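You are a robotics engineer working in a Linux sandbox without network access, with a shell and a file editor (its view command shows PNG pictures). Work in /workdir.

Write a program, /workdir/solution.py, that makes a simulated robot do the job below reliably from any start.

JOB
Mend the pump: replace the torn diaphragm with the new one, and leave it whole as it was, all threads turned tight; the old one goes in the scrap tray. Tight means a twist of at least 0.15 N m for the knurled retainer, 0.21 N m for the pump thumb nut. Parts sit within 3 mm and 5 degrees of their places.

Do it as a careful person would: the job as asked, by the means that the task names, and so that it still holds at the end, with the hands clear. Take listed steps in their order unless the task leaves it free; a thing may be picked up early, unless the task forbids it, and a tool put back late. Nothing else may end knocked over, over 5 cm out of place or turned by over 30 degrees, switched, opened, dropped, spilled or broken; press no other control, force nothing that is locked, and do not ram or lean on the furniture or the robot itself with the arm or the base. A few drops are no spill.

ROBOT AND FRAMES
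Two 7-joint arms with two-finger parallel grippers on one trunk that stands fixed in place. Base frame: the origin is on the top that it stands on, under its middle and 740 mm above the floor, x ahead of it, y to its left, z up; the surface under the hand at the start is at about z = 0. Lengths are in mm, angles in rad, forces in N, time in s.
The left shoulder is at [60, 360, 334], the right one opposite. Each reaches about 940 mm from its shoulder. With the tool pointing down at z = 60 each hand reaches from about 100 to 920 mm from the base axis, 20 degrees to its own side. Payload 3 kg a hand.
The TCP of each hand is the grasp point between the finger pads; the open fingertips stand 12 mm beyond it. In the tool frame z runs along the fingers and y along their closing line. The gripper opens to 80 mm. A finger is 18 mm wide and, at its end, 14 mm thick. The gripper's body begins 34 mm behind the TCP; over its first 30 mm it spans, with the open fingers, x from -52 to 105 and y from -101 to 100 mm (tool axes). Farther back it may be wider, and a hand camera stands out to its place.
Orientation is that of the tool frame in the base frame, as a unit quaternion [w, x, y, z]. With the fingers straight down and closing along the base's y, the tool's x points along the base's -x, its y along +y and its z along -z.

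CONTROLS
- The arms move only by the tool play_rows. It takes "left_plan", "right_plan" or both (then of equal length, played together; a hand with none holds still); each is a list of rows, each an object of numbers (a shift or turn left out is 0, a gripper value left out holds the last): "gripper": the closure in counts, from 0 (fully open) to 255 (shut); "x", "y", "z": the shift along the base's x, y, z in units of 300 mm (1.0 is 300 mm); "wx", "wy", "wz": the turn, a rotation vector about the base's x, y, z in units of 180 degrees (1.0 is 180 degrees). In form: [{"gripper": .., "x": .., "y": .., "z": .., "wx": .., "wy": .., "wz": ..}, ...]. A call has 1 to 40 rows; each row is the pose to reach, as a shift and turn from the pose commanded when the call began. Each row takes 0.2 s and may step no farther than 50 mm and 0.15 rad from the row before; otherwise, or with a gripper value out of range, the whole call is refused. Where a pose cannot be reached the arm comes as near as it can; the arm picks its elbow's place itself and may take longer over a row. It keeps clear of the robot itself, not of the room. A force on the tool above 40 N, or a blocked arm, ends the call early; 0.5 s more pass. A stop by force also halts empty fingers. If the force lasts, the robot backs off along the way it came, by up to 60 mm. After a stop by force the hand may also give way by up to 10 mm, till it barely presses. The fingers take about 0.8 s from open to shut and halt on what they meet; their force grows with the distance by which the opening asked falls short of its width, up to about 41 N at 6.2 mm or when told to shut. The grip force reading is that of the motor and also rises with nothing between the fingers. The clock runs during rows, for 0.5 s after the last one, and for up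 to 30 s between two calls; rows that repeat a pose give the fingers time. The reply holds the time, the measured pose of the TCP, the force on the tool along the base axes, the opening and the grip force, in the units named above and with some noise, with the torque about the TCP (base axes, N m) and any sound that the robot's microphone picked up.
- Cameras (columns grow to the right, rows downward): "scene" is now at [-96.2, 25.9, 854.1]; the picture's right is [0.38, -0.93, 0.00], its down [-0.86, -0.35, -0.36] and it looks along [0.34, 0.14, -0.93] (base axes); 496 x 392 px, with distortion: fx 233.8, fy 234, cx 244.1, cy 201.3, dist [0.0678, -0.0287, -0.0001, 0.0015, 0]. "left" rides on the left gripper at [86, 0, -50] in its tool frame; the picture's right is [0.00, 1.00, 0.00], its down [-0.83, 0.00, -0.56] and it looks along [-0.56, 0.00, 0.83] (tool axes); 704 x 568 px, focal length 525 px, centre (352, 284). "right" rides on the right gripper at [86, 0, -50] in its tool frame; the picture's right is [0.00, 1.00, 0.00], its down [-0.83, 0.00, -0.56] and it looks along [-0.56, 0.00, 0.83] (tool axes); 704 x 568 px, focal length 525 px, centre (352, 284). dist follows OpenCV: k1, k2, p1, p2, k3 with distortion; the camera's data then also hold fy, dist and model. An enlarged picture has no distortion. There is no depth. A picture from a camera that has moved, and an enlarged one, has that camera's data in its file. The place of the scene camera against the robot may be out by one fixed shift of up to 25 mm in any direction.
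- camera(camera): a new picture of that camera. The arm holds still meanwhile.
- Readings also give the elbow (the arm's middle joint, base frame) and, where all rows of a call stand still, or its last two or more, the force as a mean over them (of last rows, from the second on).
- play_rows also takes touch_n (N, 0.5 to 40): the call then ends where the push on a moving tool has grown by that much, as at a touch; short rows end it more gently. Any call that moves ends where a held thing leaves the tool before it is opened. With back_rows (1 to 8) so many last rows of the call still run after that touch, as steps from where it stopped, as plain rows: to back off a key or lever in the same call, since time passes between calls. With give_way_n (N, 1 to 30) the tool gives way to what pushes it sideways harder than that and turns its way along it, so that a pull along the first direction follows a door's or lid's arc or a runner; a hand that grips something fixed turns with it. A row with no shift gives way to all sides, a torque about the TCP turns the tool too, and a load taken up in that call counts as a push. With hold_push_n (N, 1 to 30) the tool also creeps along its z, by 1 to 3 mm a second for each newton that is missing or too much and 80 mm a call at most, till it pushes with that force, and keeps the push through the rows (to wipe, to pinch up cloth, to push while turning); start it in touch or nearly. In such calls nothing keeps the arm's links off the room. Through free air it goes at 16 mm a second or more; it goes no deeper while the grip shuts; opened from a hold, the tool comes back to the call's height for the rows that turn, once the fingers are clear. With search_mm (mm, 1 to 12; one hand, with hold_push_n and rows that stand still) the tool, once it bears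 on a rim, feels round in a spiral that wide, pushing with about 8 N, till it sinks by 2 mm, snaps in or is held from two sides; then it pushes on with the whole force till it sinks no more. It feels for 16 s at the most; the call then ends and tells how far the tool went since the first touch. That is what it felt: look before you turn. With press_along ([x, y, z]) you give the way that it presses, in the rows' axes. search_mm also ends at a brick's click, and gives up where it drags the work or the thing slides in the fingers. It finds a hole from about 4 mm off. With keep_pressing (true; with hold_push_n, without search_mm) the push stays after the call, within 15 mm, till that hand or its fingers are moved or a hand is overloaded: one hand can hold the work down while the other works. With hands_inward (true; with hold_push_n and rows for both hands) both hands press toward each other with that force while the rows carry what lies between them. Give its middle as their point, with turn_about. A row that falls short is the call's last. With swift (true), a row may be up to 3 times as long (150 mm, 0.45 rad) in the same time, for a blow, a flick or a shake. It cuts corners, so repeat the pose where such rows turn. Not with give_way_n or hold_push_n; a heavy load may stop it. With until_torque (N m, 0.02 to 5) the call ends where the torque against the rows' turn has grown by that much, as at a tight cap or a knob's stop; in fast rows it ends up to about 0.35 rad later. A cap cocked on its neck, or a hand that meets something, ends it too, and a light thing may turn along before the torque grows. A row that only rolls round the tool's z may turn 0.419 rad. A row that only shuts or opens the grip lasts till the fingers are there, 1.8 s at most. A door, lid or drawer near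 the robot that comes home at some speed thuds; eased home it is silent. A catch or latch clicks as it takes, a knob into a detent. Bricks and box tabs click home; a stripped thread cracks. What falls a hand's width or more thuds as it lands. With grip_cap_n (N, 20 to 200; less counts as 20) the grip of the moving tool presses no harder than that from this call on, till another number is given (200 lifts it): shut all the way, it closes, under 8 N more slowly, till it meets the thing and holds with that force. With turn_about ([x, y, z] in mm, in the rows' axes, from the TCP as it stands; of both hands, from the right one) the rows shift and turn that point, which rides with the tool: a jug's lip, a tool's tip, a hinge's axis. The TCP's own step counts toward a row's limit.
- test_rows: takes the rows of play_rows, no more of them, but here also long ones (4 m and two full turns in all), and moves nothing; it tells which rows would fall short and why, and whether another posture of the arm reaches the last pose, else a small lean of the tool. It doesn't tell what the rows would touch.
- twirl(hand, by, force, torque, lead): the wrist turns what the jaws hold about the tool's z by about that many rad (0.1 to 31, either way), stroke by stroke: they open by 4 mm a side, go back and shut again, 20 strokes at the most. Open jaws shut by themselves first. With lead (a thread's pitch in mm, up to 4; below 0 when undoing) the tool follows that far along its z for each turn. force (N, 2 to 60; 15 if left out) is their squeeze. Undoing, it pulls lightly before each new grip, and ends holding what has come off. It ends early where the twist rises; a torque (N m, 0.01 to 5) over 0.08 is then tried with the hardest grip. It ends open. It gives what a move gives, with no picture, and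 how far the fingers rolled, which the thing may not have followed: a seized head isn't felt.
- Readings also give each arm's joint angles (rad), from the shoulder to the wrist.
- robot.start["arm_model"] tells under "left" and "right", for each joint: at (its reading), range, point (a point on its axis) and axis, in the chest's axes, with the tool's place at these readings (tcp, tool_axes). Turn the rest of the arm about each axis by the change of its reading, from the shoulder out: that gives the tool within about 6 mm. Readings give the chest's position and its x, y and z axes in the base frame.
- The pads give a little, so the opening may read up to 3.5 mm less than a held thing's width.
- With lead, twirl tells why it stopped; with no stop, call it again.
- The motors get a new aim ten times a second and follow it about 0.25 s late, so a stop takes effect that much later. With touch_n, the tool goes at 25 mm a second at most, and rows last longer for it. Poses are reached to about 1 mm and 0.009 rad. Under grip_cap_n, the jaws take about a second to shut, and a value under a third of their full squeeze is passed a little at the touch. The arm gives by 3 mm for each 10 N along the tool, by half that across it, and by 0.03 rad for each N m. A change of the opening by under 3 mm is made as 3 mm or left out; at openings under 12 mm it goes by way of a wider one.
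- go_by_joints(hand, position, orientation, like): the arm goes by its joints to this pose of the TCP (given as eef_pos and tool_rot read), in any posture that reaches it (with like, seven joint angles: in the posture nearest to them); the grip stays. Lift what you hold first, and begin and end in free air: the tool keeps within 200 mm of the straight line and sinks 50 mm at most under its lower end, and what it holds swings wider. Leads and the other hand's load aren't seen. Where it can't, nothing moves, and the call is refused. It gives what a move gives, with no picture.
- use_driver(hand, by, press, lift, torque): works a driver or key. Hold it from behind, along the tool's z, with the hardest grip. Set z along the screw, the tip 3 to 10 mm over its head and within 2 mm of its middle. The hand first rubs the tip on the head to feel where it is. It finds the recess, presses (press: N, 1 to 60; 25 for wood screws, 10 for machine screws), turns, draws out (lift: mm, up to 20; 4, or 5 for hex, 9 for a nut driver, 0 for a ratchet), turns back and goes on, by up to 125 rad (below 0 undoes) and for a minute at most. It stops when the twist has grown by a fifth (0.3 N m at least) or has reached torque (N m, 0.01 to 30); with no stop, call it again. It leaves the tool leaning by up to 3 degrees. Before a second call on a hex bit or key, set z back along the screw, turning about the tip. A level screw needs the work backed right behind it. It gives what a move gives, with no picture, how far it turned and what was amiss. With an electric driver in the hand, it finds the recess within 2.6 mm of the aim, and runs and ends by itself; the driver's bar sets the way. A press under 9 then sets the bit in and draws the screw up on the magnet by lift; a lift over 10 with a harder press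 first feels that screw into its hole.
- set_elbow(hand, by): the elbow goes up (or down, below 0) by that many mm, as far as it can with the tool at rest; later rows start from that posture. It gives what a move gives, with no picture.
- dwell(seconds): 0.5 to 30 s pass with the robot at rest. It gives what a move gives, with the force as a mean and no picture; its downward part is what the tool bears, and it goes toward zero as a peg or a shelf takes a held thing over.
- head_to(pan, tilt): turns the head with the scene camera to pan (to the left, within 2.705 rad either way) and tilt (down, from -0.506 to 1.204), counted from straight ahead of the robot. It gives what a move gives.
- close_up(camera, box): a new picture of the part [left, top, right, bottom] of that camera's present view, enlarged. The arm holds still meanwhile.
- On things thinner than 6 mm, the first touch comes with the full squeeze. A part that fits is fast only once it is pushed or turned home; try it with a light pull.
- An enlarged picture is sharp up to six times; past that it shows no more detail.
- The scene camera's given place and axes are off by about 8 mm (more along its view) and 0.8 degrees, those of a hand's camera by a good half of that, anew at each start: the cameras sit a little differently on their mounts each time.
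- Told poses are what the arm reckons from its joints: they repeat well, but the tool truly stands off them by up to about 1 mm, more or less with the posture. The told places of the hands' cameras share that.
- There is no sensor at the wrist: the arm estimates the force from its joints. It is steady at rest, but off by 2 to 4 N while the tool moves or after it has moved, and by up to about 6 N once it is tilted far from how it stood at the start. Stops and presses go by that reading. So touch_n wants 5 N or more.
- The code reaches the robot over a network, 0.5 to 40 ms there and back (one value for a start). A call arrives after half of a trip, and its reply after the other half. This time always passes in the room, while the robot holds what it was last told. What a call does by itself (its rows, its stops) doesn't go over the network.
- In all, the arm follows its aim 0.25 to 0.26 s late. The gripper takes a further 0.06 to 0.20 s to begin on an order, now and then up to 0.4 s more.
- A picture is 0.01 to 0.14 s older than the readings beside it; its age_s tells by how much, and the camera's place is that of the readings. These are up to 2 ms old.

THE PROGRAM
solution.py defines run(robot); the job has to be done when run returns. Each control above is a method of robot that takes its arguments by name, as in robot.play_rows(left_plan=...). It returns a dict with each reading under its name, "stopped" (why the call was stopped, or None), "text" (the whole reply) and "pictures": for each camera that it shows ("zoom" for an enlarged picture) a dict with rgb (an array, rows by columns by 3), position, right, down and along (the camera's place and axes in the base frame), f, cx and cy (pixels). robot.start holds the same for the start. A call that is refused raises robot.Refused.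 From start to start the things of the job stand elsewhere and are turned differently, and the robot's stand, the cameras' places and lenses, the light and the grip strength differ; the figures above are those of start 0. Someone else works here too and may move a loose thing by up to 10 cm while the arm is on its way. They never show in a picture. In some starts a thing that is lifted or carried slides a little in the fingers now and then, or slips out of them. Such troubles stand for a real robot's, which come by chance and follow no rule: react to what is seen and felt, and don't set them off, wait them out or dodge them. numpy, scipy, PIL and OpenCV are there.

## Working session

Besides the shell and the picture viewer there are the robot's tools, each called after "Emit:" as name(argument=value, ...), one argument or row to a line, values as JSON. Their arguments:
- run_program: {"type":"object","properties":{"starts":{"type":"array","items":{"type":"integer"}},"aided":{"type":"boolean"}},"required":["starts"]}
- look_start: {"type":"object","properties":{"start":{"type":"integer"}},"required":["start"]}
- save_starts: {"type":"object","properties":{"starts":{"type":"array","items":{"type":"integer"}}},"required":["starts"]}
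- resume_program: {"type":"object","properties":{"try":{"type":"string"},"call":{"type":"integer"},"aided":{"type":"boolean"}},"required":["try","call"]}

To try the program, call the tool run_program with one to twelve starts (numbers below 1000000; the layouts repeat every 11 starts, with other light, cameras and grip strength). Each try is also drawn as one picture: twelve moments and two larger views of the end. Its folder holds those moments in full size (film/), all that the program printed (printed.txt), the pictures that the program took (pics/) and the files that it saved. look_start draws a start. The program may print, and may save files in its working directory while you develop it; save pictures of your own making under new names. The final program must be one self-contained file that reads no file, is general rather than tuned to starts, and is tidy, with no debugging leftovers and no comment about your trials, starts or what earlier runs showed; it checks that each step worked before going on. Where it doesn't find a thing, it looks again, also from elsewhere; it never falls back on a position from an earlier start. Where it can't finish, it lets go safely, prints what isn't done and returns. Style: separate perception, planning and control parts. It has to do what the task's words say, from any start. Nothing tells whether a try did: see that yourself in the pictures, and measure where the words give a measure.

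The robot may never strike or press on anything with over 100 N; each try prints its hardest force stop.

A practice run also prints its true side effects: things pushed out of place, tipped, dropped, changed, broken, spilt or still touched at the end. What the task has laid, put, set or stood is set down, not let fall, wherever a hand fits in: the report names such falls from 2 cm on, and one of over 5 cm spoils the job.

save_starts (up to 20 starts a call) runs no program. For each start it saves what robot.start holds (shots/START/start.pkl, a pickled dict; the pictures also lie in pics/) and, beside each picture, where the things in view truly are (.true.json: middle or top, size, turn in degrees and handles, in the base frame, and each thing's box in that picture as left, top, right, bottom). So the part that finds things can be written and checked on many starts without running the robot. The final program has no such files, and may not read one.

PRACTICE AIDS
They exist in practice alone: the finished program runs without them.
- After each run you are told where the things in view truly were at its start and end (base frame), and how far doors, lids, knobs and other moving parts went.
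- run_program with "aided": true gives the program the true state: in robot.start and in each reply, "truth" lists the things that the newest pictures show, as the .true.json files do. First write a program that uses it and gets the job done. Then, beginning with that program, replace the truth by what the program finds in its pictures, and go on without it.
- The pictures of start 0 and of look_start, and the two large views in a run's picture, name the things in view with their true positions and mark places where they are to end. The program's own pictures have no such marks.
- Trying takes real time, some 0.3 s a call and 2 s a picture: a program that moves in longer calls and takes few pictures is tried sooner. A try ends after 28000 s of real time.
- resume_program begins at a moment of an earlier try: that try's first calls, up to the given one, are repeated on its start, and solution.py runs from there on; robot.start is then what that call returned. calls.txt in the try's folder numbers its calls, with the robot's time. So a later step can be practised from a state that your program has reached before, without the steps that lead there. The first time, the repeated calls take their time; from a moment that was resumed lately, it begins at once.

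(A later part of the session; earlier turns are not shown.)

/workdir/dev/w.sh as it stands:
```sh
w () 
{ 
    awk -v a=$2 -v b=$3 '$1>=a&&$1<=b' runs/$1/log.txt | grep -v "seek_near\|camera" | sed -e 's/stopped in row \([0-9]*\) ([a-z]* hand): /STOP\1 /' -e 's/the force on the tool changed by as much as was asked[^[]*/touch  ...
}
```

```bash
cd /workdir; . dev/w.sh; sed -n 926,990p runs/035_start93/log.txt | grep -v "seek_near\|camera" | cut -c1-230; grep -n "scrap tray" runs/035_start93/log.txt | grep -v seek_near | cut -c1-160; grep -n "expect pump \|measure pump" runs/035_start93/log.txt | tail -2
```

```text
 1302.7  FALLEN head gasket 3 [171.  65.] [172.3 64.7 3.1] y-74.4 t8.6 mid [172.   64.6   5.1] sup 0.85 tint 0.93 [([172.0, 66.0, 6.0], -74.0, 171)]
 1302.7 pick_up head gasket
 1302.7 shove head gasket
 1310.8    #691 set_ r 0  [156.3 8.8 212.6] y-104.7 t5.7 F [1.1, 0.5, -0.6] Tz 0.03 w 69.5  ['right hand out of reach, approached as far as the arm can: row 1'] [0.787, -0.302, 0.545, 2.676, 0.211, 0.838, -0.161]
 1314.8    #693 play r 17  [176.9 -12.1 99.0] y-164.4 t11.5 F [1.1, -0.1, -0.2] Tz 0.16 w 69.5   [-0.374, -0.134, 1.665, 2.882, -0.264, 0.147, 1.285]
 1316.2    #694 play r 1  [176.8 -12.2 98.9] y-164.4 t11.5 F [1.1, 0.0, -0.3] Tz 0.16 w 0.0   
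 1317.1    #695 play r 2  [176.8 -12.1 98.9] y-164.4 t11.5 F [1.1, 0.0, -0.2] Tz 0.18 w 0.0   
 1323.1    #696 play r 40 t [187.2 -8.7 48.9] y-164.4 t11.5 F [0.6, -0.4, 0.7] Tz 0.15 w 0.0 stopped in row 28 (right hand): the force on the tool changed by as much as was asked; the  
 1323.8    #697 play r 1  [186.9 -8.7 48.8] y-164.4 t11.5 F [1.5, -0.5, 6.4] Tz 0.1 w 0.0   
 1323.8 PRINT Trouble: the fingers met something on their way down.
 1323.8 recover head gasket
 1325.1    #698 play r 2  [186.9 -8.7 48.7] y-164.4 t11.5 F [0.2, -0.3, -0.2] Tz 0.1 w 21.9   
 1327.9    #700 play r 11  [187.0 -8.8 184.8] y-164.2 t11.7 F [1.5, -0.3, -0.5] Tz 0.12 w 21.9   [0.569, -0.391, 0.799, 2.866, 0.216, 0.464, 0.878]
 1327.9 review_pump head gasket
 1329.0    #701 play r 2  [187.0 -8.7 184.9] y-164.2 t11.7 F [1.4, 0.0, -0.1] Tz 0.04 w 44.0   
 1329.9    #703 play r 2  [187.0 -8.7 184.9] y-164.2 t11.7 F [1.4, -0.1, 0.0] Tz 0.04 w 44.0   
 1330.9    #704 set_ r 0  [187.0 -8.9 184.9] y-164.2 t11.7 F [1.7, 0.2, -0.1] Tz 0.0 w 44.0  ['right hand out of reach, approached as far as the arm can: row 1'] [0.674, -0.358, 0.668, 2.869, 0.093, 0.457, 0.963]
 1334.8    #706 play r 17  [253.7 63.0 191.1] y-71.2 t0.0 F [0.5, 0.3, 0.6] Tz 0.02 w 44.0   [0.766, -0.019, 0.375, 2.499, 0.01, 0.66, -0.766]
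 1335.6    #707 set_ r 0  [253.6 63.0 191.2] y-71.2 t0.0 F [0.4, 0.4, 0.6] Tz 0.06 w 44.0  ['right hand out of reach, approached as far as the arm can: row 1'] [0.766, -0.019, 0.375, 2.501, 0.01, 0.66, -0.764]
 1337.1    #709 set_ r 0  [253.6 63.0 191.2] y-71.2 t0.0 F [0.5, 0.3, 0.6] Tz 0.03 w 44.0  ['right hand out of reach, approached as far as the arm can: row 1'] [0.766, -0.019, 0.375, 2.499, 0.01, 0.66, -0.764]
 1341.9    #711 play r 21  [182.3 -69.1 355.2] y180.0 t34.0 F [0.5, 0.2, -0.5] Tz -0.12 w 44.0   [0.571, -0.545, 0.274, 2.519, 0.543, 1.614, 0.67]
 1341.9  find scrap tray [143.1 -67.9 0.0] y-10.0 t0.0 TRUTH [143.0 -67.0 0] y-100 tNone [-0.1 -0.3  3.4]
 1341.9 locate head gasket
 1344.1    #714 play r 7  [212.2 64.3 355.2] y180.0 t34.0 F [0.3, -1.0, -0.8] Tz -0.06 w 44.0   
 1344.9    #715 set_ r 0  [212.2 64.2 355.2] y180.0 t34.0 F [0.2, -0.9, -0.7] Tz -0.06 w 44.0  ['right hand out of reach, approached as far as the arm can: row 1'] [0.59, -0.143, 0.407, 2.166, 0.541, 1.487, 0.831]
 1344.9  HINT [170.3 64.7 0.0] y-76.2 t0.0 0.49
 1345.9    #717 set_ r 0  [212.2 64.2 355.2] y180.0 t34.0 F [0.3, -0.9, -0.7] Tz -0.08 w 44.0  ['right hand out of reach, approached as far as the arm can: row 1'] [0.59, -0.143, 0.407, 2.166, 0.541, 1.487, 0.831]
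 1350.1    #719 play r 18  [178.7 105.4 217.0] y-104.7 t33.9 F [1.7, -0.7, 1.0] Tz 0.02 w 44.0   [0.791, 0.346, 0.574, 1.946, -0.143, 1.501, 0.133]
 1350.9    #720 set_ r 0  [178.7 105.3 217.1] y-104.7 t33.9 F [1.8, -0.8, 1.0] Tz 0.02 w 44.0  ['right hand out of reach, approached as far as the arm can: row 1'] [0.789, 0.346, 0.574, 1.946, -0.143, 1.501, 0.133]
 1351.7    #722 set_ r 0  [178.7 105.3 217.1] y-104.7 t33.9 F [1.8, -0.7, 1.0] Tz 0.02 w 44.0  ['right hand out of reach, approached as far as the arm can: row 1'] [0.789, 0.346, 0.574, 1.946, -0.143, 1.501, 0.133]
 1355.6    #724 play r 17  [217.8 35.8 212.6] y-30.0 t6.0 F [0.1, 0.3, 0.9] Tz 0.01 w 44.0   [0.661, -0.192, 0.569, 2.597, 0.0, 0.728, -1.398]
 1356.4    #725 set_ r 0  [217.8 35.9 212.6] y-30.0 t6.0 F [0.1, 0.2, 0.9] Tz 0.03 w 44.0  ['right hand out of reach, approached as far as the arm can: row 1'] [0.661, -0.192, 0.569, 2.597, 0.0, 0.73, -1.398]
 1357.3    #727 set_ r 0  [217.8 35.9 212.6] y-30.0 t6.0 F [0.2, 0.3, 0.9] Tz 0.01 w 44.0  ['right hand out of reach, approached as far as the arm can: row 1'] [0.661, -0.192, 0.569, 2.597, 0.0, 0.73, -1.398]
 1360.6    #729 play r 14  [154.7 9.3 212.2] y-104.4 t5.7 F [1.7, 0.0, 0.4] Tz 0.01 w 44.0   [0.618, -0.339, 0.726, 2.67, 0.297, 0.855, -0.225]
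 1361.7    #730 set_ r 0  [154.7 9.2 212.1] y-104.3 t5.7 F [1.9, -0.4, 0.8] Tz -0.03 w 44.0  ['right hand out of reach, approached as far as the arm can: row 1'] [0.916, -0.283, 0.415, 2.677, 0.154, 0.831, -0.117]
 1361.7  FALLEN head gasket 3 [170.  65.] [172.4 64.8 3.3] y-74.4 t8.5 mid [172.2  64.7   5.3] sup 0.87 tint 0.93 [([172.0, 66.0, 6.0], -74.0, 171)]
 1361.7 pick_up head gasket
 1361.7 shove head gasket
 1370.3    #732 set_ r 0  [154.7 9.2 212.2] y-104.3 t5.7 F [1.9, -0.3, 0.7] Tz -0.05 w 44.0  ['right hand out of reach, approached as far as the arm can: row 1'] [0.916, -0.283, 0.417, 2.676, 0.154, 0.831, -0.117]
 1374.1    #734 play r 16  [179.0 -11.4 99.3] y-164.3 t0.1 F [0.8, -1.0, -0.2] Tz 0.08 w 44.0   [0.628, 0.021, 0.604, 2.824, -0.04, 0.304, 0.995]
 1374.9    #735 set_ r 0  [178.9 -11.4 99.3] y-164.3 t0.1 F [0.8, -0.9, -0.2] Tz 0.11 w 44.0  ['right hand out of reach, approached as far as the arm can: row 1'] [0.628, 0.021, 0.604, 2.824, -0.038, 0.304, 0.995]
 1376.5    #736 play r 1  [178.9 -11.4 99.3] y-164.3 t0.1 F [0.8, -1.0, -0.2] Tz 0.07 w 0.0   
 1377.4    #737 play r 2  [178.9 -11.4 99.3] y-164.3 t0.1 F [0.9, -1.0, -0.2] Tz 0.08 w 0.0   
 1383.5    #738 play r 40 t [179.2 -11.0 47.4] y-164.7 t0.1 F [1.1, 0.6, 1.9] Tz 0.08 w 0.0 stopped in row 28 (right hand): the force on the tool changed by as much as was asked; the  
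 1384.2    #739 play r 1  [179.3 -10.9 47.3] y-164.7 t0.0 F [0.6, -0.3, 7.1] Tz 0.07 w 0.0   
 1384.2 PRINT Trouble: the fingers met something on their way down.
 1384.2 recover head gasket
 1385.5    #740 play r 2  [179.3 -10.9 47.4] y-164.7 t0.0 F [1.8, 1.3, 0.8] Tz 0.07 w 21.9   
 1388.2    #742 play r 11  [178.8 -11.2 184.7] y-164.7 t0.1 F [0.8, 0.4, -1.1] Tz -0.14 w 21.9   [0.717, -0.318, 0.579, 2.801, 0.293, 0.628, 0.766]
 1388.2 review_pump head gasket
 1389.3    #743 play r 2  [178.8 -11.2 184.6] y-164.7 t0.0 F [0.8, 0.5, -1.0] Tz -0.14 w 44.0   
 1390.2    #745 play r 2  [178.8 -11.2 184.6] y-164.7 t0.0 F [0.8, 0.4, -1.0] Tz -0.12 w 44.0   
 1391.0    #746 set_ r 0  [178.8 -11.2 184.6] y-164.7 t0.0 F [0.9, 0.4, -1.1] Tz -0.13 w 44.0  ['right hand out of reach, approached as far as the arm can: row 1'] [0.717, -0.318, 0.579, 2.801, 0.293, 0.628, 0.766]
 1394.5    #748 play r 15  [258.4 63.7 191.5] y-71.4 t0.0 F [1.1, 0.0, -0.8] Tz 0.01 w 44.0   [0.731, -0.012, 0.401, 2.492, 0.009, 0.66, -0.768]
33:    9.5  find scrap tray [143.6 -66.7 0.0] y-10.5 t0.0 TRUTH [144.0 -67.0 0] y-100 tNone [-0.   0.   3.7]
131:  180.0  find scrap tray [143.7 -67.5 0.0] y-10.4 t0.0 TRUTH [144.0 -67.0 0] y-100 tNone [-0.1 -0.3  3.4]
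180:  259.0  find scrap tray [143.7 -67.6 -0.0] y-10.3 t0.0 TRUTH [144.0 -67.0 0] y-100 tNone [-0.1 -0.3  3.4]
217:  307.2  find scrap tray [143.8 -67.4 -0.0] y-10.3 t0.0 TRUTH [144.0 -67.0 0] y-100 tNone [-0.1 -0.3  3.4]
274:  395.1  find scrap tray [143.4 -67.5 0.0] y-10.3 t0.0 TRUTH [144.0 -67.0 0] y-100 tNone [-0.1 -0.3  3.4]
322:  452.3  find scrap tray [143.6 -67.5 0.0] y-10.3 t0.0 TRUTH [144.0 -67.0 0] y-100 tNone [-0.1 -0.3  3.4]
574:  857.2  expect scrap tray [144.0 -68.3 0.0] y-10.3 t0.0 TRUTH [144.0 -67.0 0] y-100 tNone 
581:  865.1  expect scrap tray [144.1 -68.3 0.0] y-10.3 t0.0 TRUTH [144.0 -67.0 0] y-100 tNone 
910: 1284.8  find scrap tray [143.4 -67.4 0.0] y-10.4 t0.0 TRUTH [144.0 -67.0 0] y-100 tNone [-0.1 -0.3  3.4]
954: 1341.9  find scrap tray [143.1 -67.9 0.0] y-10.0 t0.0 TRUTH [143.0 -67.0 0] y-100 tNone [-0.1 -0.3  3.4]
1001: 1401.5  find scrap tray [142.4 -58.5 0.0] y-8.3 t0.0 TRUTH [143.0 -58.0 0] y-98 tNone [-0.1 -0.3  3.4]
1042: 1455.7  find scrap tray [140.8 -48.3 0.0] y-7.0 t0.0 TRUTH [141.0 -48.0 0] y-97 tNone [-0.1 -0.3  3.4]
1089: 1513.2  find scrap tray [140.0 -37.3 0.0] y-5.3 t0.0 TRUTH [140.0 -37.0 0] y-95 tNone [-0.1 -0.3  3.4]
1137: 1569.3  find scrap tray [138.3 -26.8 0.0] y-4.0 t0.0 TRUTH [139.0 -26.0 0] y-94 tNone [-0.1 -0.3  3.4]
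1192: 1631.1  find scrap tray [138.8 -16.7 0.0] y-1.8 t0.0 TRUTH [139.0 -16.0 0] y-92 tNone [-0.1 -0.3  3.4]
1252: 1702.8  find scrap tray [131.8 -3.0 0.0] y-5.4 t0.0 TRUTH [132.0 -2.0 0] y-95 tNone [-0.1 -0.3  3.4]
1308: 1764.6  find scrap tray [124.0 11.9 0.0] y-9.5 t0.0 TRUTH [125.0 13.0 0] y-99 tNone [-0.1 -0.3  3.4]
1398: 1837.1  find scrap tray [124.3 11.9 0.0] y-9.7 t0.0 TRUTH [125.0 13.0 0] y-99 tNone [-0.1 -0.3  3.4]
1460: 1896.6  find scrap tray [120.9 21.7 0.0] y-9.9 t0.0 TRUTH [122.0 22.0 0] y-100 tNone [-0.1 -0.3  3.4]
1516: 1956.0  find scrap tray [119.4 32.2 0.0] y-6.8 t0.0 TRUTH [120.0 33.0 0] y-97 tNone [-0.1 -0.3  3.4]
1616: 2016.5  find scrap tray [116.9 45.1 0.0] y-3.4 t0.0 TRUTH [118.0 46.0 0] y-93 tNone [-0.1 -0.3  3.4]
1743: 2125.2  expect pump [258.7 63.5 0.0] y-71.3 t0.0 TRUTH [257.3 65.5 0.0] y-71 t0 
1751: 2130.4  expect pump head [490.0 -79.6 0.0] y-89.8 t0.0 TRUTH [490.0 -79.0 0.0] y-90 t0 
```

```bash
cd /workdir; grep -n "PRINT\|STEP\|FALLEN\|DROP\|shove\|pick_up" runs/035_start96/log.txt | cut -c1-200 | tail -50
```

```text
820: 1162.3  FALLEN new diaphragm 3 [199.  18.] [234.9 -24.6 35.6] y-91.2 t88.4 mid [234.9 -26.6  35.7] sup 0.28 tint 0.60 [([268.0, -58.0, 2.0], 138.0, 180)]
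828: 1179.7  FALLEN new diaphragm 3 [385. -49.] [396.3 -67.7 64.2] y1.2 t51.0 mid [397.9 -67.7  65.5] sup 0.11 tint 0.98 [([268.0, -58.0, 2.0], 138.0, 180)]
840: 1202.2  FALLEN new diaphragm 3 [ 210. -323.] [219.3 -367.4 47.0] y-179.5 t91.2 mid [ 217.3 -367.4   47. ] sup 0.52 tint 1.00 [([268.0, -58.0, 2.0], 138.0, 180)]
866: 1223.1  FALLEN new diaphragm 3 [ 217. -367.] [213.6 -364.0 2.2] y1.0 t90.4 mid [ 215.6 -364.     2.2] sup 0.43 tint 1.00 [([268.0, -58.0, 2.0], 138.0, 180)]
879: 1246.6  FALLEN new diaphragm 3 [ 344. -161.] [356.6 -160.9 21.7] y-74.4 t72.9 mid [ 357.1 -162.7   22.3] sup 0.06 tint 0.44 [([268.0, -58.0, 2.0], 138.0, 180)]
904: 1279.0  FALLEN new diaphragm 3 [ 127. -136.] [126.7 -136.0 5.7] y-134.5 t13.4 mid [ 126.4 -136.4    7.6] sup 0.10 tint 0.06 [([268.0, -58.0, 2.0], 138.0, 180)]
905: 1279.0 pick_up new diaphragm
906: 1279.0 shove new diaphragm
912: 1296.9 PRINT Trouble: the right arm did not get there: stopped in row 38 (right hand): the force on the tool passed its limit at 40 N (the readings are from after the stop); the commanded pose is
942: 1331.0  FALLEN new diaphragm 3 [267. -58.] [267.1 -58.3 0.0] y-54.0 t0.0 mid [267.1 -58.3   2. ] sup 0.77 tint 1.00 [([268.0, -58.0, 2.0], 138.0, 180)]
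951: 1349.7  FALLEN new diaphragm 3 [281. -91.] [266.8 -58.0 0.0] y-54.0 t0.0 mid [266.8 -58.    2. ] sup 0.85 tint 1.00 [([268.0, -58.0, 2.0], 138.0, 180)]
959: 1368.8  FALLEN new diaphragm 3 [288.  29.] [269.3 46.8 47.9] y0.7 t90.6 mid [271.3  46.8  47.8] sup 0.36 tint 0.96 [([268.0, -58.0, 2.0], 138.0, 180)]
973: 1398.8  FALLEN new diaphragm 3 [242.  28.] [236.0 22.4 88.1] y-160.1 t89.8 mid [234.1  21.7  88.1] sup 0.33 tint 0.90 [([268.0, -58.0, 2.0], 138.0, 180)]
990: 1417.5  FALLEN new diaphragm 3 [403. 194.] [405.3 156.0 21.4] y19.3 t74.3 mid [407.1 156.7  21.9] sup 0.33 tint 0.69 [([268.0, -58.0, 2.0], 138.0, 180)]
999: 1432.8  FALLEN new diaphragm 3 [199.  17.] [235.5 -30.0 27.5] y87.7 t92.4 mid [235.6 -28.   27.4] sup 0.22 tint 0.60 [([268.0, -58.0, 2.0], 138.0, 180)]
1008: 1451.7  FALLEN new diaphragm 3 [385. -49.] [389.5 -42.5 56.0] y-116.9 t17.2 mid [389.3 -43.   57.9] sup 0.20 tint 0.85 [([268.0, -58.0, 2.0], 138.0, 180)]
1020: 1474.7  FALLEN new diaphragm 3 [ 197. -327.] [221.9 -370.3 27.5] y-179.6 t93.3 mid [ 219.9 -370.4   27.4] sup 0.63 tint 1.00 [([268.0, -58.0, 2.0], 138.0, 180)]
1046: 1495.5  FALLEN new diaphragm 3 [ 220. -370.] [221.9 -373.4 22.2] y0.1 t88.7 mid [ 223.9 -373.4   22.2] sup 0.46 tint 1.00 [([268.0, -58.0, 2.0], 138.0, 180)]
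1061: 1521.9  FALLEN new diaphragm 3 [ 344. -161.] [357.3 -161.2 22.5] y-76.8 t71.0 mid [ 357.7 -163.1   23.2] sup 0.03 tint 0.43 [([268.0, -58.0, 2.0], 138.0, 180)]
1062: 1521.9 pick_up new diaphragm
1063: 1521.9 shove new diaphragm
1071: 1545.7 PRINT Trouble: the fingers met something on their way down.
1108: 1585.9  FALLEN new diaphragm 3 [267. -58.] [267.1 -58.3 0.0] y-54.0 t0.0 mid [267.1 -58.3   2. ] sup 0.77 tint 1.00 [([268.0, -58.0, 2.0], 138.0, 180)]
1117: 1605.0  FALLEN new diaphragm 3 [281. -91.] [266.6 -58.0 0.0] y-54.0 t0.0 mid [266.6 -58.    2. ] sup 0.83 tint 1.00 [([268.0, -58.0, 2.0], 138.0, 180)]
1128: 1625.1  FALLEN new diaphragm 3 [242.  29.] [235.5 22.9 88.8] y-159.9 t89.6 mid [233.6  22.2  88.8] sup 0.26 tint 0.89 [([268.0, -58.0, 2.0], 138.0, 180)]
1142: 1650.2  FALLEN new diaphragm 3 [287.  30.] [275.7 36.7 33.3] y180.0 t88.0 mid [273.7  36.7  33.4] sup 0.38 tint 0.94 [([268.0, -58.0, 2.0], 138.0, 180)]
1154: 1677.3  FALLEN new diaphragm 3 [198.  18.] [234.4 -27.1 34.3] y90.6 t89.8 mid [234.4 -25.1  34.3] sup 0.27 tint 0.67 [([268.0, -58.0, 2.0], 138.0, 180)]
1162: 1694.7  FALLEN new diaphragm 3 [385. -49.] [349.2 -44.3 69.2] y0.7 t68.5 mid [351.  -44.3  70. ] sup 0.29 tint 0.62 [([268.0, -58.0, 2.0], 138.0, 180)]
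1174: 1717.6  FALLEN new diaphragm 3 [ 211. -322.] [219.1 -365.8 47.7] y-179.6 t91.1 mid [ 217.1 -365.8   47.6] sup 0.55 tint 1.00 [([268.0, -58.0, 2.0], 138.0, 180)]
1201: 1739.5  FALLEN new diaphragm 3 [ 217. -366.] [220.6 -345.3 29.0] y-1.1 t89.5 mid [ 222.6 -345.3   29.1] sup 0.44 tint 1.00 [([268.0, -58.0, 2.0], 138.0, 180)]
1215: 1764.5  FALLEN new diaphragm 3 [ 344. -161.] [356.4 -161.1 22.2] y-74.8 t71.3 mid [ 356.9 -163.    22.8] sup 0.03 tint 0.43 [([268.0, -58.0, 2.0], 138.0, 180)]
1242: 1798.8  FALLEN new diaphragm 3 [ 127. -136.] [126.9 -136.3 5.8] y-138.4 t12.6 mid [ 126.6 -136.6    7.7] sup 0.14 tint 0.10 [([268.0, -58.0, 2.0], 138.0, 180)]
1252: 1813.3  FALLEN new diaphragm 3 [18.  7.] [-3.4 -35.3 32.8] y-91.6 t91.4 mid [ -3.4 -37.3  32.8] sup 0.45 tint 1.00 [([268.0, -58.0, 2.0], 138.0, 180)]
1270: 1829.8  FALLEN new diaphragm 3 [ -3. -37.] [20.6 -8.2 14.6] y149.5 t36.5 mid [19.5 -7.6 16.2] sup 0.44 tint 1.00 [([268.0, -58.0, 2.0], 138.0, 180)]
1282: 1852.3  FALLEN new diaphragm 3 [ 408. -162.] [415.7 -164.2 19.8] y67.8 t53.6 mid [ 416.3 -162.7   21. ] sup 0.11 tint 0.31 [([268.0, -58.0, 2.0], 138.0, 180)]
1294: 1874.6  FALLEN new diaphragm 3 [281. 120.] [273.7 113.0 31.6] y-169.9 t67.7 mid [271.9 112.7  32.4] sup 0.32 tint 0.83 [([268.0, -58.0, 2.0], 138.0, 180)]
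1314: 1898.1  FALLEN new diaphragm 3 [  3. -30.] [-2.9 -36.0 41.0] y91.3 t88.1 mid [ -2.9 -34.   41.1] sup 0.46 tint 1.00 [([268.0, -58.0, 2.0], 138.0, 180)]
1332: 1917.1  FALLEN new diaphragm 3 [ -3. -34.] [-39.9 -2.9 21.3] y23.6 t55.0 mid [-38.4  -2.2  22.4] sup 0.43 tint 0.96 [([268.0, -58.0, 2.0], 138.0, 180)]
1344: 1935.8  FALLEN new diaphragm 3 [230. 123.] [269.4 122.6 20.8] y-172.4 t77.5 mid [267.5 122.3  21.2] sup 0.34 tint 1.00 [([268.0, -58.0, 2.0], 138.0, 180)]
1368: 1957.5  FALLEN new diaphragm 3 [181. 106.] [196.4 105.1 45.0] y-158.9 t90.6 mid [194.6 104.4  45. ] sup 0.37 tint 0.91 [([268.0, -58.0, 2.0], 138.0, 180)]
1396: 1993.4  FALLEN new diaphragm 3 [220. 197.] [224.0 191.3 33.6] y-70.6 t89.8 mid [224.6 189.4  33.6] sup 0.27 tint 0.44 [([268.0, -58.0, 2.0], 138.0, 180)]
1419: 2017.8  FALLEN new diaphragm 3 [403. 195.] [436.7 149.7 3.2] y-167.6 t76.5 mid [434.8 149.2   3.7] sup 0.40 tint 0.81 [([268.0, -58.0, 2.0], 138.0, 180)]
1435: 2032.9  FALLEN new diaphragm 3 [435. 149.] [453.4 173.3 23.7] y-76.9 t90.0 mid [453.9 171.3  23.7] sup 0.43 tint 0.94 [([268.0, -58.0, 2.0], 138.0, 180)]
1448: 2050.5  FALLEN new diaphragm 3 [ 534. -310.] [513.9 -347.6 26.9] y-179.4 t91.3 mid [ 511.9 -347.6   26.9] sup 0.43 tint 0.90 [([268.0, -58.0, 2.0], 138.0, 180)]
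1459: 2069.6  FALLEN new diaphragm 3 [ 512. -348.] [504.2 -342.4 15.0] y0.6 t70.2 mid [ 506.1 -342.4   15.6] sup 0.41 tint 0.95 [([268.0, -58.0, 2.0], 138.0, 180)]
1487: 2090.0  FALLEN new diaphragm 3 [22. 46.] [-10.8 29.0 15.7] y91.0 t91.0 mid [-10.8  31.   15.6] sup 0.48 tint 1.00 [([268.0, -58.0, 2.0], 138.0, 180)]
1539: 2106.5  FALLEN new diaphragm 3 [-11.  31.] [-28.7 28.4 3.0] y-89.8 t90.4 mid [-28.6  26.4   3. ] sup 0.45 tint 0.96 [([268.0, -58.0, 2.0], 138.0, 180)]
1554: 2131.7  FALLEN new diaphragm 3 [72.  8.] [25.6 37.4 26.9] y71.6 t88.8 mid [26.2 39.3 27. ] sup 0.42 tint 0.79 [([268.0, -58.0, 2.0], 138.0, 180)]
1578: 2147.1  FALLEN new diaphragm 3 [26. 39.] [-17.7 10.3 10.5] y94.0 t70.4 mid [-17.8  12.2  11.1] sup 0.36 tint 0.96 [([268.0, -58.0, 2.0], 138.0, 180)]
1579: 2153.8 PRINT Traceback (most recent call last):
```

```bash
cd /workdir; grep -n "PRINT\|STEP\|DROP\|shove\|pick_up" runs/035_start96/log.txt | cut -c1-160 | tail -22; grep -n "shove" runs/035_start96/log.txt | cut -d: -f1 | while read n; do sed -n "$n,$((n+9))p" runs/035_start96/log.txt | grep -v "seek_near\|camera\|set_" | cut -c1-200; done; grep -n "expect pump \|measure pump" runs/035_start96/log.txt | tail -2; sed -n 1,100p src/b_parts.py
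```

```text
553:  764.4 pick_up new diaphragm
554:  764.4 shove new diaphragm
560:  783.8 PRINT Trouble: the right arm did not get there: stopped in row 39 (right hand): the force on the tool passed its limit at 40 N (the readings are fro
595:  821.7 pick_up new diaphragm
596:  821.7 shove new diaphragm
602:  841.0 PRINT Trouble: the fingers met something on their way down.
634:  876.5 pick_up new diaphragm
635:  876.5 shove new diaphragm
641:  896.0 PRINT Trouble: the fingers met something on their way down.
677:  934.3 pick_up new diaphragm
678:  934.3 shove new diaphragm
685:  955.2 PRINT Trouble: the right arm did not get there: stopped in row 38 (right hand): the force on the tool passed its limit at 40 N (the readings are fro
731: 1013.7 pick_up new diaphragm
732: 1013.7 shove new diaphragm
740: 1033.3 PRINT Trouble: the fingers met something on their way down.
905: 1279.0 pick_up new diaphragm
906: 1279.0 shove new diaphragm
912: 1296.9 PRINT Trouble: the right arm did not get there: stopped in row 38 (right hand): the force on the tool passed its limit at 40 N (the readings are fro
1062: 1521.9 pick_up new diaphragm
1063: 1521.9 shove new diaphragm
1071: 1545.7 PRINT Trouble: the fingers met something on their way down.
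1579: 2153.8 PRINT Traceback (most recent call last):
  764.4 shove new diaphragm
  773.4    #416 play r 11  [304.3 -29.4 92.5] y142.9 t11.4 F [1.1, 2.8, 3.3] Tz -0.01 w 64.7   [0.628, 0.14, 0.29, 2.663, 0.436, 0.384, 1.154]
  774.7    #417 play r 1  [304.3 -29.4 92.5] y142.5 t11.4 F [0.8, 2.9, 3.6] Tz 0.02 w 0.0   
  775.6    #418 play r 2  [304.3 -29.4 92.5] y142.5 t11.4 F [0.9, 2.9, 3.6] Tz 0.02 w 0.0   
  783.8    #419 play r 40 t [292.2 -20.8 21.9] y142.5 t11.3 F [-1.1, 2.7, 0.0] Tz 0.21 w 0.0 stopped in row 39 (right hand): the force on the tool passed its limit at 40 N (the readin  
  783.8 PRINT Trouble: the right arm did not get there: stopped in row 39 (right hand): the force on the tool passed its limit at 40 N (the readings are from after the stop); the commanded pose is now
  783.8 recover new diaphragm
  784.9    #420 play r 2  [291.9 -21.1 21.8] y142.5 t11.3 F [0.0, 2.8, 0.1] Tz 0.17 w 22.1   
  787.8    #422 play r 12  [292.5 -20.7 185.5] y142.5 t11.3 F [0.7, 1.7, -0.6] Tz 0.03 w 22.1   [0.642, -0.148, 0.291, 2.663, 0.398, 0.658, 1.265]
  821.7 shove new diaphragm
  830.0    #451 play r 12  [316.3 -38.7 88.6] y142.4 t22.9 F [0.7, 0.6, 2.2] Tz 0.09 w 43.9   [0.78, 0.169, 0.051, 2.597, 0.798, 0.559, 0.764]
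  831.1    #452 play r 1  [316.2 -38.7 88.6] y142.4 t22.9 F [0.7, 0.6, 2.1] Tz 0.05 w 0.0   
  832.0    #453 play r 2  [316.2 -38.7 88.6] y142.4 t22.9 F [0.8, 0.6, 2.1] Tz 0.06 w 0.0   
  840.3    #454 play r 40 t [293.6 -21.9 23.0] y142.5 t22.9 F [0.5, 0.7, 2.2] Tz 0.07 w 0.0 stopped in row 39 (right hand): the force on the tool changed by as much as was asked; the  
  841.0    #455 play r 1  [294.0 -21.4 23.0] y142.5 t22.9 F [-1.2, -0.2, 7.9] Tz 0.03 w 0.0   
  841.0 PRINT Trouble: the fingers met something on their way down.
  841.0 recover new diaphragm
  842.3    #456 play r 2  [294.0 -21.5 22.9] y142.5 t22.9 F [0.9, 1.5, 0.9] Tz 0.13 w 22.1   
  845.2    #458 play r 12  [293.8 -22.0 184.7] y142.5 t22.8 F [-0.1, 3.1, 0.0] Tz 0.08 w 22.1   [0.831, -0.117, 0.03, 2.637, 0.614, 0.745, 1.031]
  876.5 shove new diaphragm
  885.0    #485 play r 11  [304.4 -30.5 92.3] y142.5 t11.5 F [-0.6, 2.7, 1.6] Tz 0.01 w 43.9   [0.672, 0.138, 0.248, 2.665, 0.463, 0.382, 1.138]
  886.1    #486 play r 1  [304.5 -30.3 92.5] y142.5 t11.5 F [-0.7, 2.7, 1.6] Tz 0.01 w 0.0   
  887.0    #487 play r 2  [304.5 -30.3 92.5] y142.5 t11.5 F [-0.7, 2.7, 1.7] Tz 0.02 w 0.0   
  895.3    #488 play r 40 t [293.1 -21.1 22.0] y142.5 t11.5 F [-0.2, 0.7, 2.3] Tz 0.0 w 0.0 stopped in row 39 (right hand): the force on the tool changed by as much as was asked; the  
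  896.0    #489 play r 1  [293.1 -21.1 22.0] y142.5 t11.4 F [-2.0, -0.5, 8.2] Tz -0.01 w 0.0   
  896.0 PRINT Trouble: the fingers met something on their way down.
  896.0 recover new diaphragm
  897.3    #490 play r 2  [293.1 -21.1 21.9] y142.5 t11.4 F [-0.2, 1.1, 2.1] Tz 0.02 w 22.1   
  900.2    #492 play r 12  [293.0 -21.1 184.9] y142.5 t11.4 F [-0.3, 1.4, -1.2] Tz 0.07 w 22.1   [0.682, -0.145, 0.25, 2.665, 0.393, 0.654, 1.265]
  934.3 shove new diaphragm
  943.9    #524 play r 11  [304.5 -30.2 92.3] y142.4 t11.5 F [0.8, 1.6, 2.9] Tz 0.12 w 43.9   [0.543, 0.141, 0.37, 2.67, 0.428, 0.37, 1.166]
  946.3    #526 play r 1  [304.4 -30.3 92.4] y142.4 t11.5 F [0.8, 1.6, 3.0] Tz 0.12 w 0.0   
  947.2    #527 play r 2  [304.4 -30.3 92.4] y142.4 t11.5 F [0.8, 1.6, 2.9] Tz 0.1 w 0.0   
  955.2    #528 play r 40 t [293.5 -21.6 22.1] y142.4 t11.5 F [-1.0, -0.5, 0.2] Tz -0.07 w 0.0 stopped in row 38 (right hand): the force on the tool passed its limit at 40 N (the readin  
  955.2 PRINT Trouble: the right arm did not get there: stopped in row 38 (right hand): the force on the tool passed its limit at 40 N (the readings are from after the stop); the commanded pose is now
  955.2 recover new diaphragm
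  956.3    #529 play r 2  [293.5 -21.6 22.1] y142.4 t11.5 F [-1.0, -0.5, 0.3] Tz -0.08 w 22.1   
 1013.7 shove new diaphragm
 1021.6    #574 play r 10  [303.8 -29.6 92.8] y142.7 t11.5 F [1.3, 1.0, 1.3] Tz 0.09 w 43.9   [0.555, 0.138, 0.363, 2.67, 0.431, 0.368, 1.161]
 1023.5    #576 play r 1  [303.9 -29.6 92.9] y142.6 t11.5 F [1.3, 1.0, 1.2] Tz 0.1 w 0.0   
 1024.4    #577 play r 2  [303.9 -29.6 92.9] y142.6 t11.5 F [1.3, 1.0, 1.3] Tz 0.07 w 0.0   
 1032.7    #578 play r 40 t [292.0 -20.4 22.0] y142.6 t11.5 F [0.2, 0.7, 2.1] Tz 0.03 w 0.0 stopped in row 39 (right hand): the force on the tool changed by as much as was asked; the  
 1033.3    #579 play r 1  [292.0 -20.4 22.0] y142.6 t11.4 F [-1.4, -0.7, 8.4] Tz 0.02 w 0.0   
 1033.3 PRINT Trouble: the fingers met something on their way down.
 1033.3 recover new diaphragm
 1279.0 shove new diaphragm
 1286.9    #761 play r 15  [303.7 -29.7 93.0] y142.4 t11.5 F [-0.1, 1.5, 2.5] Tz 0.06 w 43.9   [0.869, 0.133, 0.065, 2.662, 0.524, 0.391, 1.1]
 1288.0    #762 play r 1  [303.7 -29.8 92.9] y142.4 t11.5 F [-0.1, 1.5, 2.5] Tz 0.05 w 0.0   
 1288.9    #763 play r 2  [303.7 -29.7 93.0] y142.4 t11.5 F [0.0, 1.6, 2.5] Tz 0.06 w 0.0   
 1296.9    #764 play r 40 t [292.5 -21.2 22.1] y142.4 t11.5 F [0.7, -0.1, 4.6] Tz -0.03 w 0.0 stopped in row 38 (right hand): the force on the tool passed its limit at 40 N (the readin  
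 1296.9 PRINT Trouble: the right arm did not get there: stopped in row 38 (right hand): the force on the tool passed its limit at 40 N (the readings are from after the stop); the commanded pose is now
 1296.9 recover new diaphragm
 1298.0    #765 play r 2  [292.3 -21.3 22.0] y142.4 t11.5 F [0.4, 0.1, 3.6] Tz -0.04 w 22.1   
 1300.9    #767 play r 12  [292.0 -21.1 185.2] y142.4 t11.5 F [0.6, 2.4, 0.6] Tz 0.11 w 22.1   [0.86, -0.145, 0.068, 2.672, 0.356, 0.641, 1.297]
 1521.9 shove new diaphragm
 1530.6    #930 play r 21  [331.5 -71.2 196.8] y-159.0 t6.6 F [2.4, 0.8, 1.2] Tz -0.04 w 43.9   [0.459, -0.232, 0.346, 2.709, 0.311, 0.674, 0.183]
 1533.9    #931 play r 14  [303.4 -29.0 92.8] y142.8 t11.3 F [-1.7, 2.4, 3.1] Tz 0.05 w 43.9   [0.415, 0.148, 0.492, 2.672, 0.367, 0.365, 1.208]
 1535.8    #933 play r 1  [303.4 -29.1 92.9] y142.8 t11.3 F [-1.7, 2.4, 3.1] Tz 0.07 w 0.0   
 1536.7    #934 play r 2  [303.4 -29.1 92.9] y142.8 t11.3 F [-1.6, 2.4, 3.2] Tz 0.07 w 0.0   
 1545.0    #935 play r 40 t [291.6 -20.8 22.1] y142.8 t11.3 F [-0.5, 2.7, 2.6] Tz -0.01 w 0.0 stopped in row 39 (right hand): the force on the tool changed by as much as was asked; the  
 1545.7    #936 play r 1  [291.6 -20.7 22.1] y142.8 t11.3 F [-1.7, 2.0, 8.2] Tz -0.02 w 0.0   
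 1545.7 PRINT Trouble: the fingers met something on their way down.
 1545.7 recover new diaphragm
253:  348.6  expect pump [230.0 122.6 0.0] y-82.5 t0.0 TRUTH [229.5 123.7 0.0] y-83 t0 
311:  484.3  expect pump [230.5 122.5 0.0] y-82.7 t0.0 TRUTH [229.5 123.7 0.0] y-83 t0 
# --------------------------------------------------------------------------------------------
# The things of the job, each with its origin in the middle of its underside
# --------------------------------------------------------------------------------------------

@dataclass
class Solid:
    """An upright convex prism; without `edges` it only hides what lies behind it."""
    outline: np.ndarray
    foot: float
    top: float
    edges: bool = True

    def faces(self):
        sides = np.roll(self.outline, -1, 0) - self.outline
        normals = np.c_[sides[:, 1], -sides[:, 0], np.zeros(len(sides))]
        normals /= np.linalg.norm(normals, axis=1)[:, None]
        limits = np.r_[(normals[:, :2] * self.outline).sum(1), self.top, -self.foot]
        return np.vstack([normals, (0, 0, 1), (0, 0, -1)]), limits

    def corners(self):
        return np.vstack([lifted(self.outline, z) for z in (self.foot, self.top)])

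    def gaps(self, points):
        """How far the points lie outside, at the least."""
        normals, limits = self.faces()
        return (points @ normals.T - limits).max(-1)

    def flanks(self, eye):
        """Points on the two upright lines at which the sides turn away from the eye."""
        normals, limits = self.faces()
        facing = (normals @ eye > limits)[:-2]
        sight = eye - self.corners().mean(0)
        count = int((self.top - self.foot) * np.hypot(*sight[:2]) / np.linalg.norm(sight) / 1.2)
        heights = np.linspace(self.foot, self.top, 2 * count + 1)[1::2]
        turning = self.outline[facing != np.roll(facing, 1)]
        return np.reshape([(x, y, z) for x, y in turning for z in heights], (-1, 3))

    def hides(self, points, eye):
        """Which points cannot be seen from the eye because this solid is in between."""
        normals, limits = self.faces()
        room = limits - 0.15 - points @ normals.T
        speed = (eye - points) @ normals.T
        when = room / np.where(np.abs(speed) < 1e-9, 1e-9, speed)
        enters = np.where(speed < 0, when, 0).max(1)
        leaves = np.where(speed >= 0, when, 1).min(1)
        return enters < leaves


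class Shape:
    """Solids, and flat outlines on them, sampled as points along their edges.

    The top of the first solid is the face by whose outline and colour the shape is known.
    """

    def __init__(self, solids, marks=()):
        self.solids, self.marks = list(solids), list(marks)
        lines = [(solid.outline, z) for solid in self.solids if solid.edges
                 for z in (solid.top, solid.foot)] + self.marks
        samples = [self._sample(outline, z) for outline, z in lines]
        self.points, self.tangents = (np.vstack(part) for part in zip(*samples))
        self.top = self.solids[0].top
        rim = samples[0][0]
        self.face = (0.8 * rim + 0.2 * rim.mean(0))[::max(1, len(rim) // 24)]
        self.core = self.face - (0, 0, (self.top - self.solids[0].foot) / 2)

    @staticmethod
    def _sample(outline, z, spacing=2.0):
        sides = np.roll(outline, -1, 0) - outline
        lengths = np.linalg.norm(sides, axis=1)
        count = int(np.clip(lengths.sum() / spacing, 20, 160))
        along = (np.arange(count) + 0.5) * lengths.sum() / count
        side = np.searchsorted(np.cumsum(lengths), along)
        tangents = sides[side] / lengths[side, None]
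        points = outline[side] + tangents * (along - (np.cumsum(lengths) - lengths)[side])[:, None]
        return lifted(points, z), lifted(tangents, 0.0)

    @staticmethod
    def joined(members):
        """One shape from several, each given with its shift and whether its edges count."""
        solids = [Solid(s.outline + shift[:2], s.foot + shift[2], s.top + shift[2], s.edges and edges)
                  for shape, shift, edges in members for s in shape.solids]
        marks = [(outline + shift[:2], z + shift[2])
                 for shape, shift, edges in members if edges for outline, z in shape.marks]
        return Shape(solids, marks)

    def shown(self, points, eye):
        return ~np.any([solid.hides(points, eye) for solid in self.solids], axis=0)

    def edges(self, eye):
        """Points on the edges and flanks that the eye sees, and their tangents."""
        points = np.vstack([self.points] + [solid.flanks(eye) for solid in self.solids if solid.edges])
        tangents = np.vstack([self.tangents] + [(0, 0, 1)] * (len(points) - len(self.points)))
        seen = self.shown(points, eye)
        return points[seen], tangents[seen]

    def gaps(self, points):
        return np.min([solid.gaps(points) for solid in self.solids], axis=0)


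# Colours as ranges of log(red / green) and log(green / blue), counted from those of the table.
```

```bash
cd /workdir; for s in 94 97 98 88; do n=$(grep -n "turn_over" runs/035_start$s/log.txt | head -1 | cut -d: -f1); echo == $s; sed -n "$n,$((n+22))p" runs/035_start$s/log.txt | grep -v "seek_near\|camera\|set_" | cut -c1-250 | sed -e 's/stopped in row \([0-9]*\) ([a-z]* hand): /STOP\1 /' -e 's/the force on the tool changed by as much as was asked[^[]*/touch /' | head -11; done; cat /tmp/fm.py; ls runs/035_start94
```

```text
== 94
 1252.2 turn_over pump head
 1258.8    #646 play r 21  [286.3 -128.1 184.7] y143.2 t0.1 F [-0.1, 0.3, -1.2] Tz 0.02 w 49.8   [0.766, -0.422, 0.037, 2.943, 0.03, 0.621, 1.417]
 1261.9    #647 play r 13  [449.4 -120.1 54.0] y135.3 t0.3 F [0.0, -0.8, -2.0] Tz 0.13 w 49.8   [0.581, 0.332, -0.024, 2.524, 0.017, 0.283, 1.321]
 1263.0    #648 play r 3  [448.9 -120.3 27.9] y135.3 t0.2 F [0.5, -1.4, -2.2] Tz 0.02 w 49.8   
 1265.5    #649 play r 8 t [449.3 -120.1 14.5] y135.3 t0.2 F [0.1, -1.3, -2.7] Tz 0.02 w 49.8 STOP8 touch 
 1266.2    #650 play r 1  [449.5 -120.0 14.3] y135.3 t0.2 F [0.7, -0.6, -1.3] Tz -0.01 w 49.8   
 1267.3    #651 play r 2  [449.5 -120.1 14.2] y134.9 t0.2 F [0.8, -1.0, -0.6] Tz 0.0 w 63.8   
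 1270.0    #652 play r 11  [476.8 -147.1 60.9] y135.3 t48.6 F [-0.8, 0.3, 1.7] Tz -0.05 w 63.8   [-0.068, 0.555, 0.314, 2.162, 0.627, 1.047, 0.534]
 1271.1    #653 play r 3  [482.2 -150.7 38.9] y135.1 t48.4 F [-1.7, 0.9, 2.6] Tz -0.01 w 63.8 STOP3 the force on the tool passed its limit at 40 N (the reading  
 1271.1 PRINT Trouble: the right arm did not get there: STOP3 the force on the tool passed its limit at 40 N (the readings are from after the stop); the commanded pose is now the measured one.
 1271.1 recover pump head
== 97
 1265.8 turn_over pump head
 1272.5    #710 play r 21  [410.1 -125.8 185.0] y135.3 t0.0 F [0.0, -1.6, -1.9] Tz 0.09 w 49.9   [0.461, -0.122, 0.133, 2.646, 0.026, 0.616, 1.351]
 1274.8    #711 play r 9  [450.0 -120.1 53.6] y135.4 t0.1 F [0.5, 1.2, -0.9] Tz 0.14 w 49.9   
 1275.9    #712 play r 3  [449.7 -120.3 27.5] y134.9 t0.1 F [-0.7, 0.4, -3.3] Tz 0.12 w 49.9   
 1278.0    #713 play r 8 t [450.0 -119.9 13.9] y134.9 t0.0 F [-1.2, 1.9, 0.0] Tz 0.22 w 49.9   
 1279.2    #714 play r 2  [449.9 -119.9 13.8] y134.9 t0.0 F [-0.5, 0.5, -1.3] Tz 0.14 w 63.9   
 1281.9    #715 play r 11  [476.9 -147.0 60.5] y134.8 t48.8 F [-1.9, -1.0, 1.4] Tz 0.08 w 63.9   [-0.173, 0.578, 0.417, 2.168, 0.572, 1.019, 0.576]
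 1282.9    #716 play r 3  [481.6 -151.5 36.7] y134.5 t48.1 F [-3.6, 1.7, 0.0] Tz -0.12 w 63.9 STOP3 the force on the tool passed its limit at 40 N (the reading  
 1282.9 PRINT Trouble: the right arm did not get there: STOP3 the force on the tool passed its limit at 40 N (the readings are from after the stop); the commanded pose is now the measured one.
 1282.9 recover pump head
 1285.6    #718 play r 11  [480.9 -150.8 188.5] y134.8 t48.9 F [-1.2, 1.8, 1.5] Tz 0.02 w 63.9   [-0.216, 0.281, 0.442, 2.189, 0.613, 1.271, 0.665]
== 98
 1937.8 turn_over pump head
 1944.4    #1066 play r 21  [424.9 -116.8 185.4] y151.4 t0.3 F [0.5, -0.8, -3.2] Tz 0.07 w 49.9   [0.367, -0.079, 0.225, 2.594, 0.023, 0.62, 1.072]
 1947.0    #1067 play r 10  [449.3 -120.1 54.2] y136.0 t0.5 F [-1.0, -0.5, -2.9] Tz 0.15 w 49.9   [0.38, 0.335, 0.141, 2.52, -0.185, 0.291, 1.461]
 1948.1    #1068 play r 3  [448.5 -120.6 28.4] y135.4 t0.4 F [0.8, -1.1, -2.3] Tz 0.27 w 49.9   
 1950.2    #1069 play r 8 t [449.4 -119.9 14.4] y135.5 t0.0 F [0.6, -1.3, 2.6] Tz 0.33 w 49.9   
 1951.3    #1070 play r 2  [449.3 -119.9 14.3] y135.4 t0.5 F [0.6, -0.4, 0.2] Tz 0.28 w 64.0   
 1954.0    #1071 play r 11  [476.7 -147.2 61.0] y135.0 t48.6 F [-0.6, 2.2, -3.0] Tz 0.45 w 64.0   [-0.321, 0.614, 0.562, 2.182, 0.471, 0.97, 0.639]
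 1955.2    #1072 play r 3  [484.3 -152.8 35.6] y134.7 t47.3 F [-0.2, 2.3, -2.9] Tz 0.52 w 64.0 STOP3 the force on the tool passed its limit at 40 N (the reading  
 1955.2 PRINT Trouble: the right arm did not get there: STOP3 the force on the tool passed its limit at 40 N (the readings are from after the stop); the commanded pose is now the measured one.
 1955.2 recover pump head
 1957.9    #1074 play r 11  [483.7 -152.7 184.6] y134.7 t47.5 F [-1.1, 1.5, -3.6] Tz 0.25 w 64.0   [-0.374, 0.312, 0.607, 2.192, 0.548, 1.223, 0.71]
== 88
 1193.2 turn_over pump head
 1199.7    #604 play r 21  [467.9 -108.9 184.5] y174.4 t0.4 F [-0.2, 0.5, -1.9] Tz 0.13 w 50.0   [0.328, 0.035, 0.223, 2.456, -0.017, 0.656, 0.665]
 1203.5    #605 play r 16  [569.4 -119.6 53.7] y113.0 t0.3 F [0.6, -0.3, -2.4] Tz 0.18 w 50.0   [0.374, 0.524, 0.061, 2.152, -0.079, 0.469, 1.669]
 1204.6    #606 play r 3  [569.6 -120.0 27.8] y112.4 t0.3 F [0.8, -1.9, -1.1] Tz 0.17 w 50.0   
 1206.7    #607 play r 8 t [569.5 -120.1 13.6] y112.4 t0.2 F [2.0, -0.1, 0.7] Tz 0.04 w 50.0   
 1208.0    #608 play r 2  [569.5 -120.2 13.6] y112.4 t0.2 F [1.2, -0.1, 0.6] Tz 0.13 w 64.0   
 1210.8    #609 play r 11  [585.1 -155.1 60.5] y112.2 t48.7 F [0.7, -0.4, -0.6] Tz 0.06 w 64.0   [-0.393, 0.754, 0.595, 1.988, 0.565, 0.848, 0.85]
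 1211.9    #610 play r 3  [589.3 -165.2 25.2] y112.4 t48.7 F [-0.2, -0.2, 0.5] Tz -0.02 w 64.0   
 1214.0    #611 play r 8 t [584.7 -155.2 15.5] y112.2 t48.7 F [2.0, -1.9, 1.6] Tz 0.29 w 64.0   
 1215.1    #612 play r 1  [584.7 -155.2 15.5] y112.2 t48.8 F [2.0, -1.4, 1.2] Tz 0.21 w 50.0   
 1215.1  took [13.5 0.0 -38.9] y0.0 t48.8
exec(open('/workdir/dev/off.py').read())
ims=[]
for a in sys.argv[1:]:
    R,step=a.split(':'); job=ck(R,int(step))
    m=job.floor.map; im=np.dstack([np.where(m>0,230,120)]*3).astype(np.uint8); im=cv2.resize(im,None,fx=1.5,fy=1.5,interpolation=0)
    def px(q): return tuple(((q[:2]-Floor.CORNER)/2.5*1.5).astype(int).tolist())
    for t in job.things():
        for q in carry(t.pose,t.shape.points): cv2.circle(im,px(q),0,(0,0,0),-1)
    for x in range(0,800,100): cv2.line(im,px(np.array([x,-600])),px(np.array([x,800])),(200,180,160))
    for y in range(-500,800,100): cv2.line(im,px(np.array([-100,y])),px(np.array([900,y])),(200,180,160) if y else (0,0,255))
    ims.append(np.ascontiguousarray(im[30:660,30:530][::-1]))
sheet(ims,4)
calls.txt
ck01_37.bin
ck02_71.bin
ck03_105.bin
ck04_190.bin
ck05_206.bin
ck06_223.bin
ck07_240.bin
ck08_287.bin
ck09_348.bin
ck10_399.bin
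ck11_419.bin
ck12_476.bin
ck13_593.bin
ck14_613.bin
ck15_633.bin
ck16_701.bin
ck17_747.bin
ck18_794.bin
ck19_811.bin
ck20_828.bin
film
film.png
log.txt
pics
printed.txt
solution.py
```

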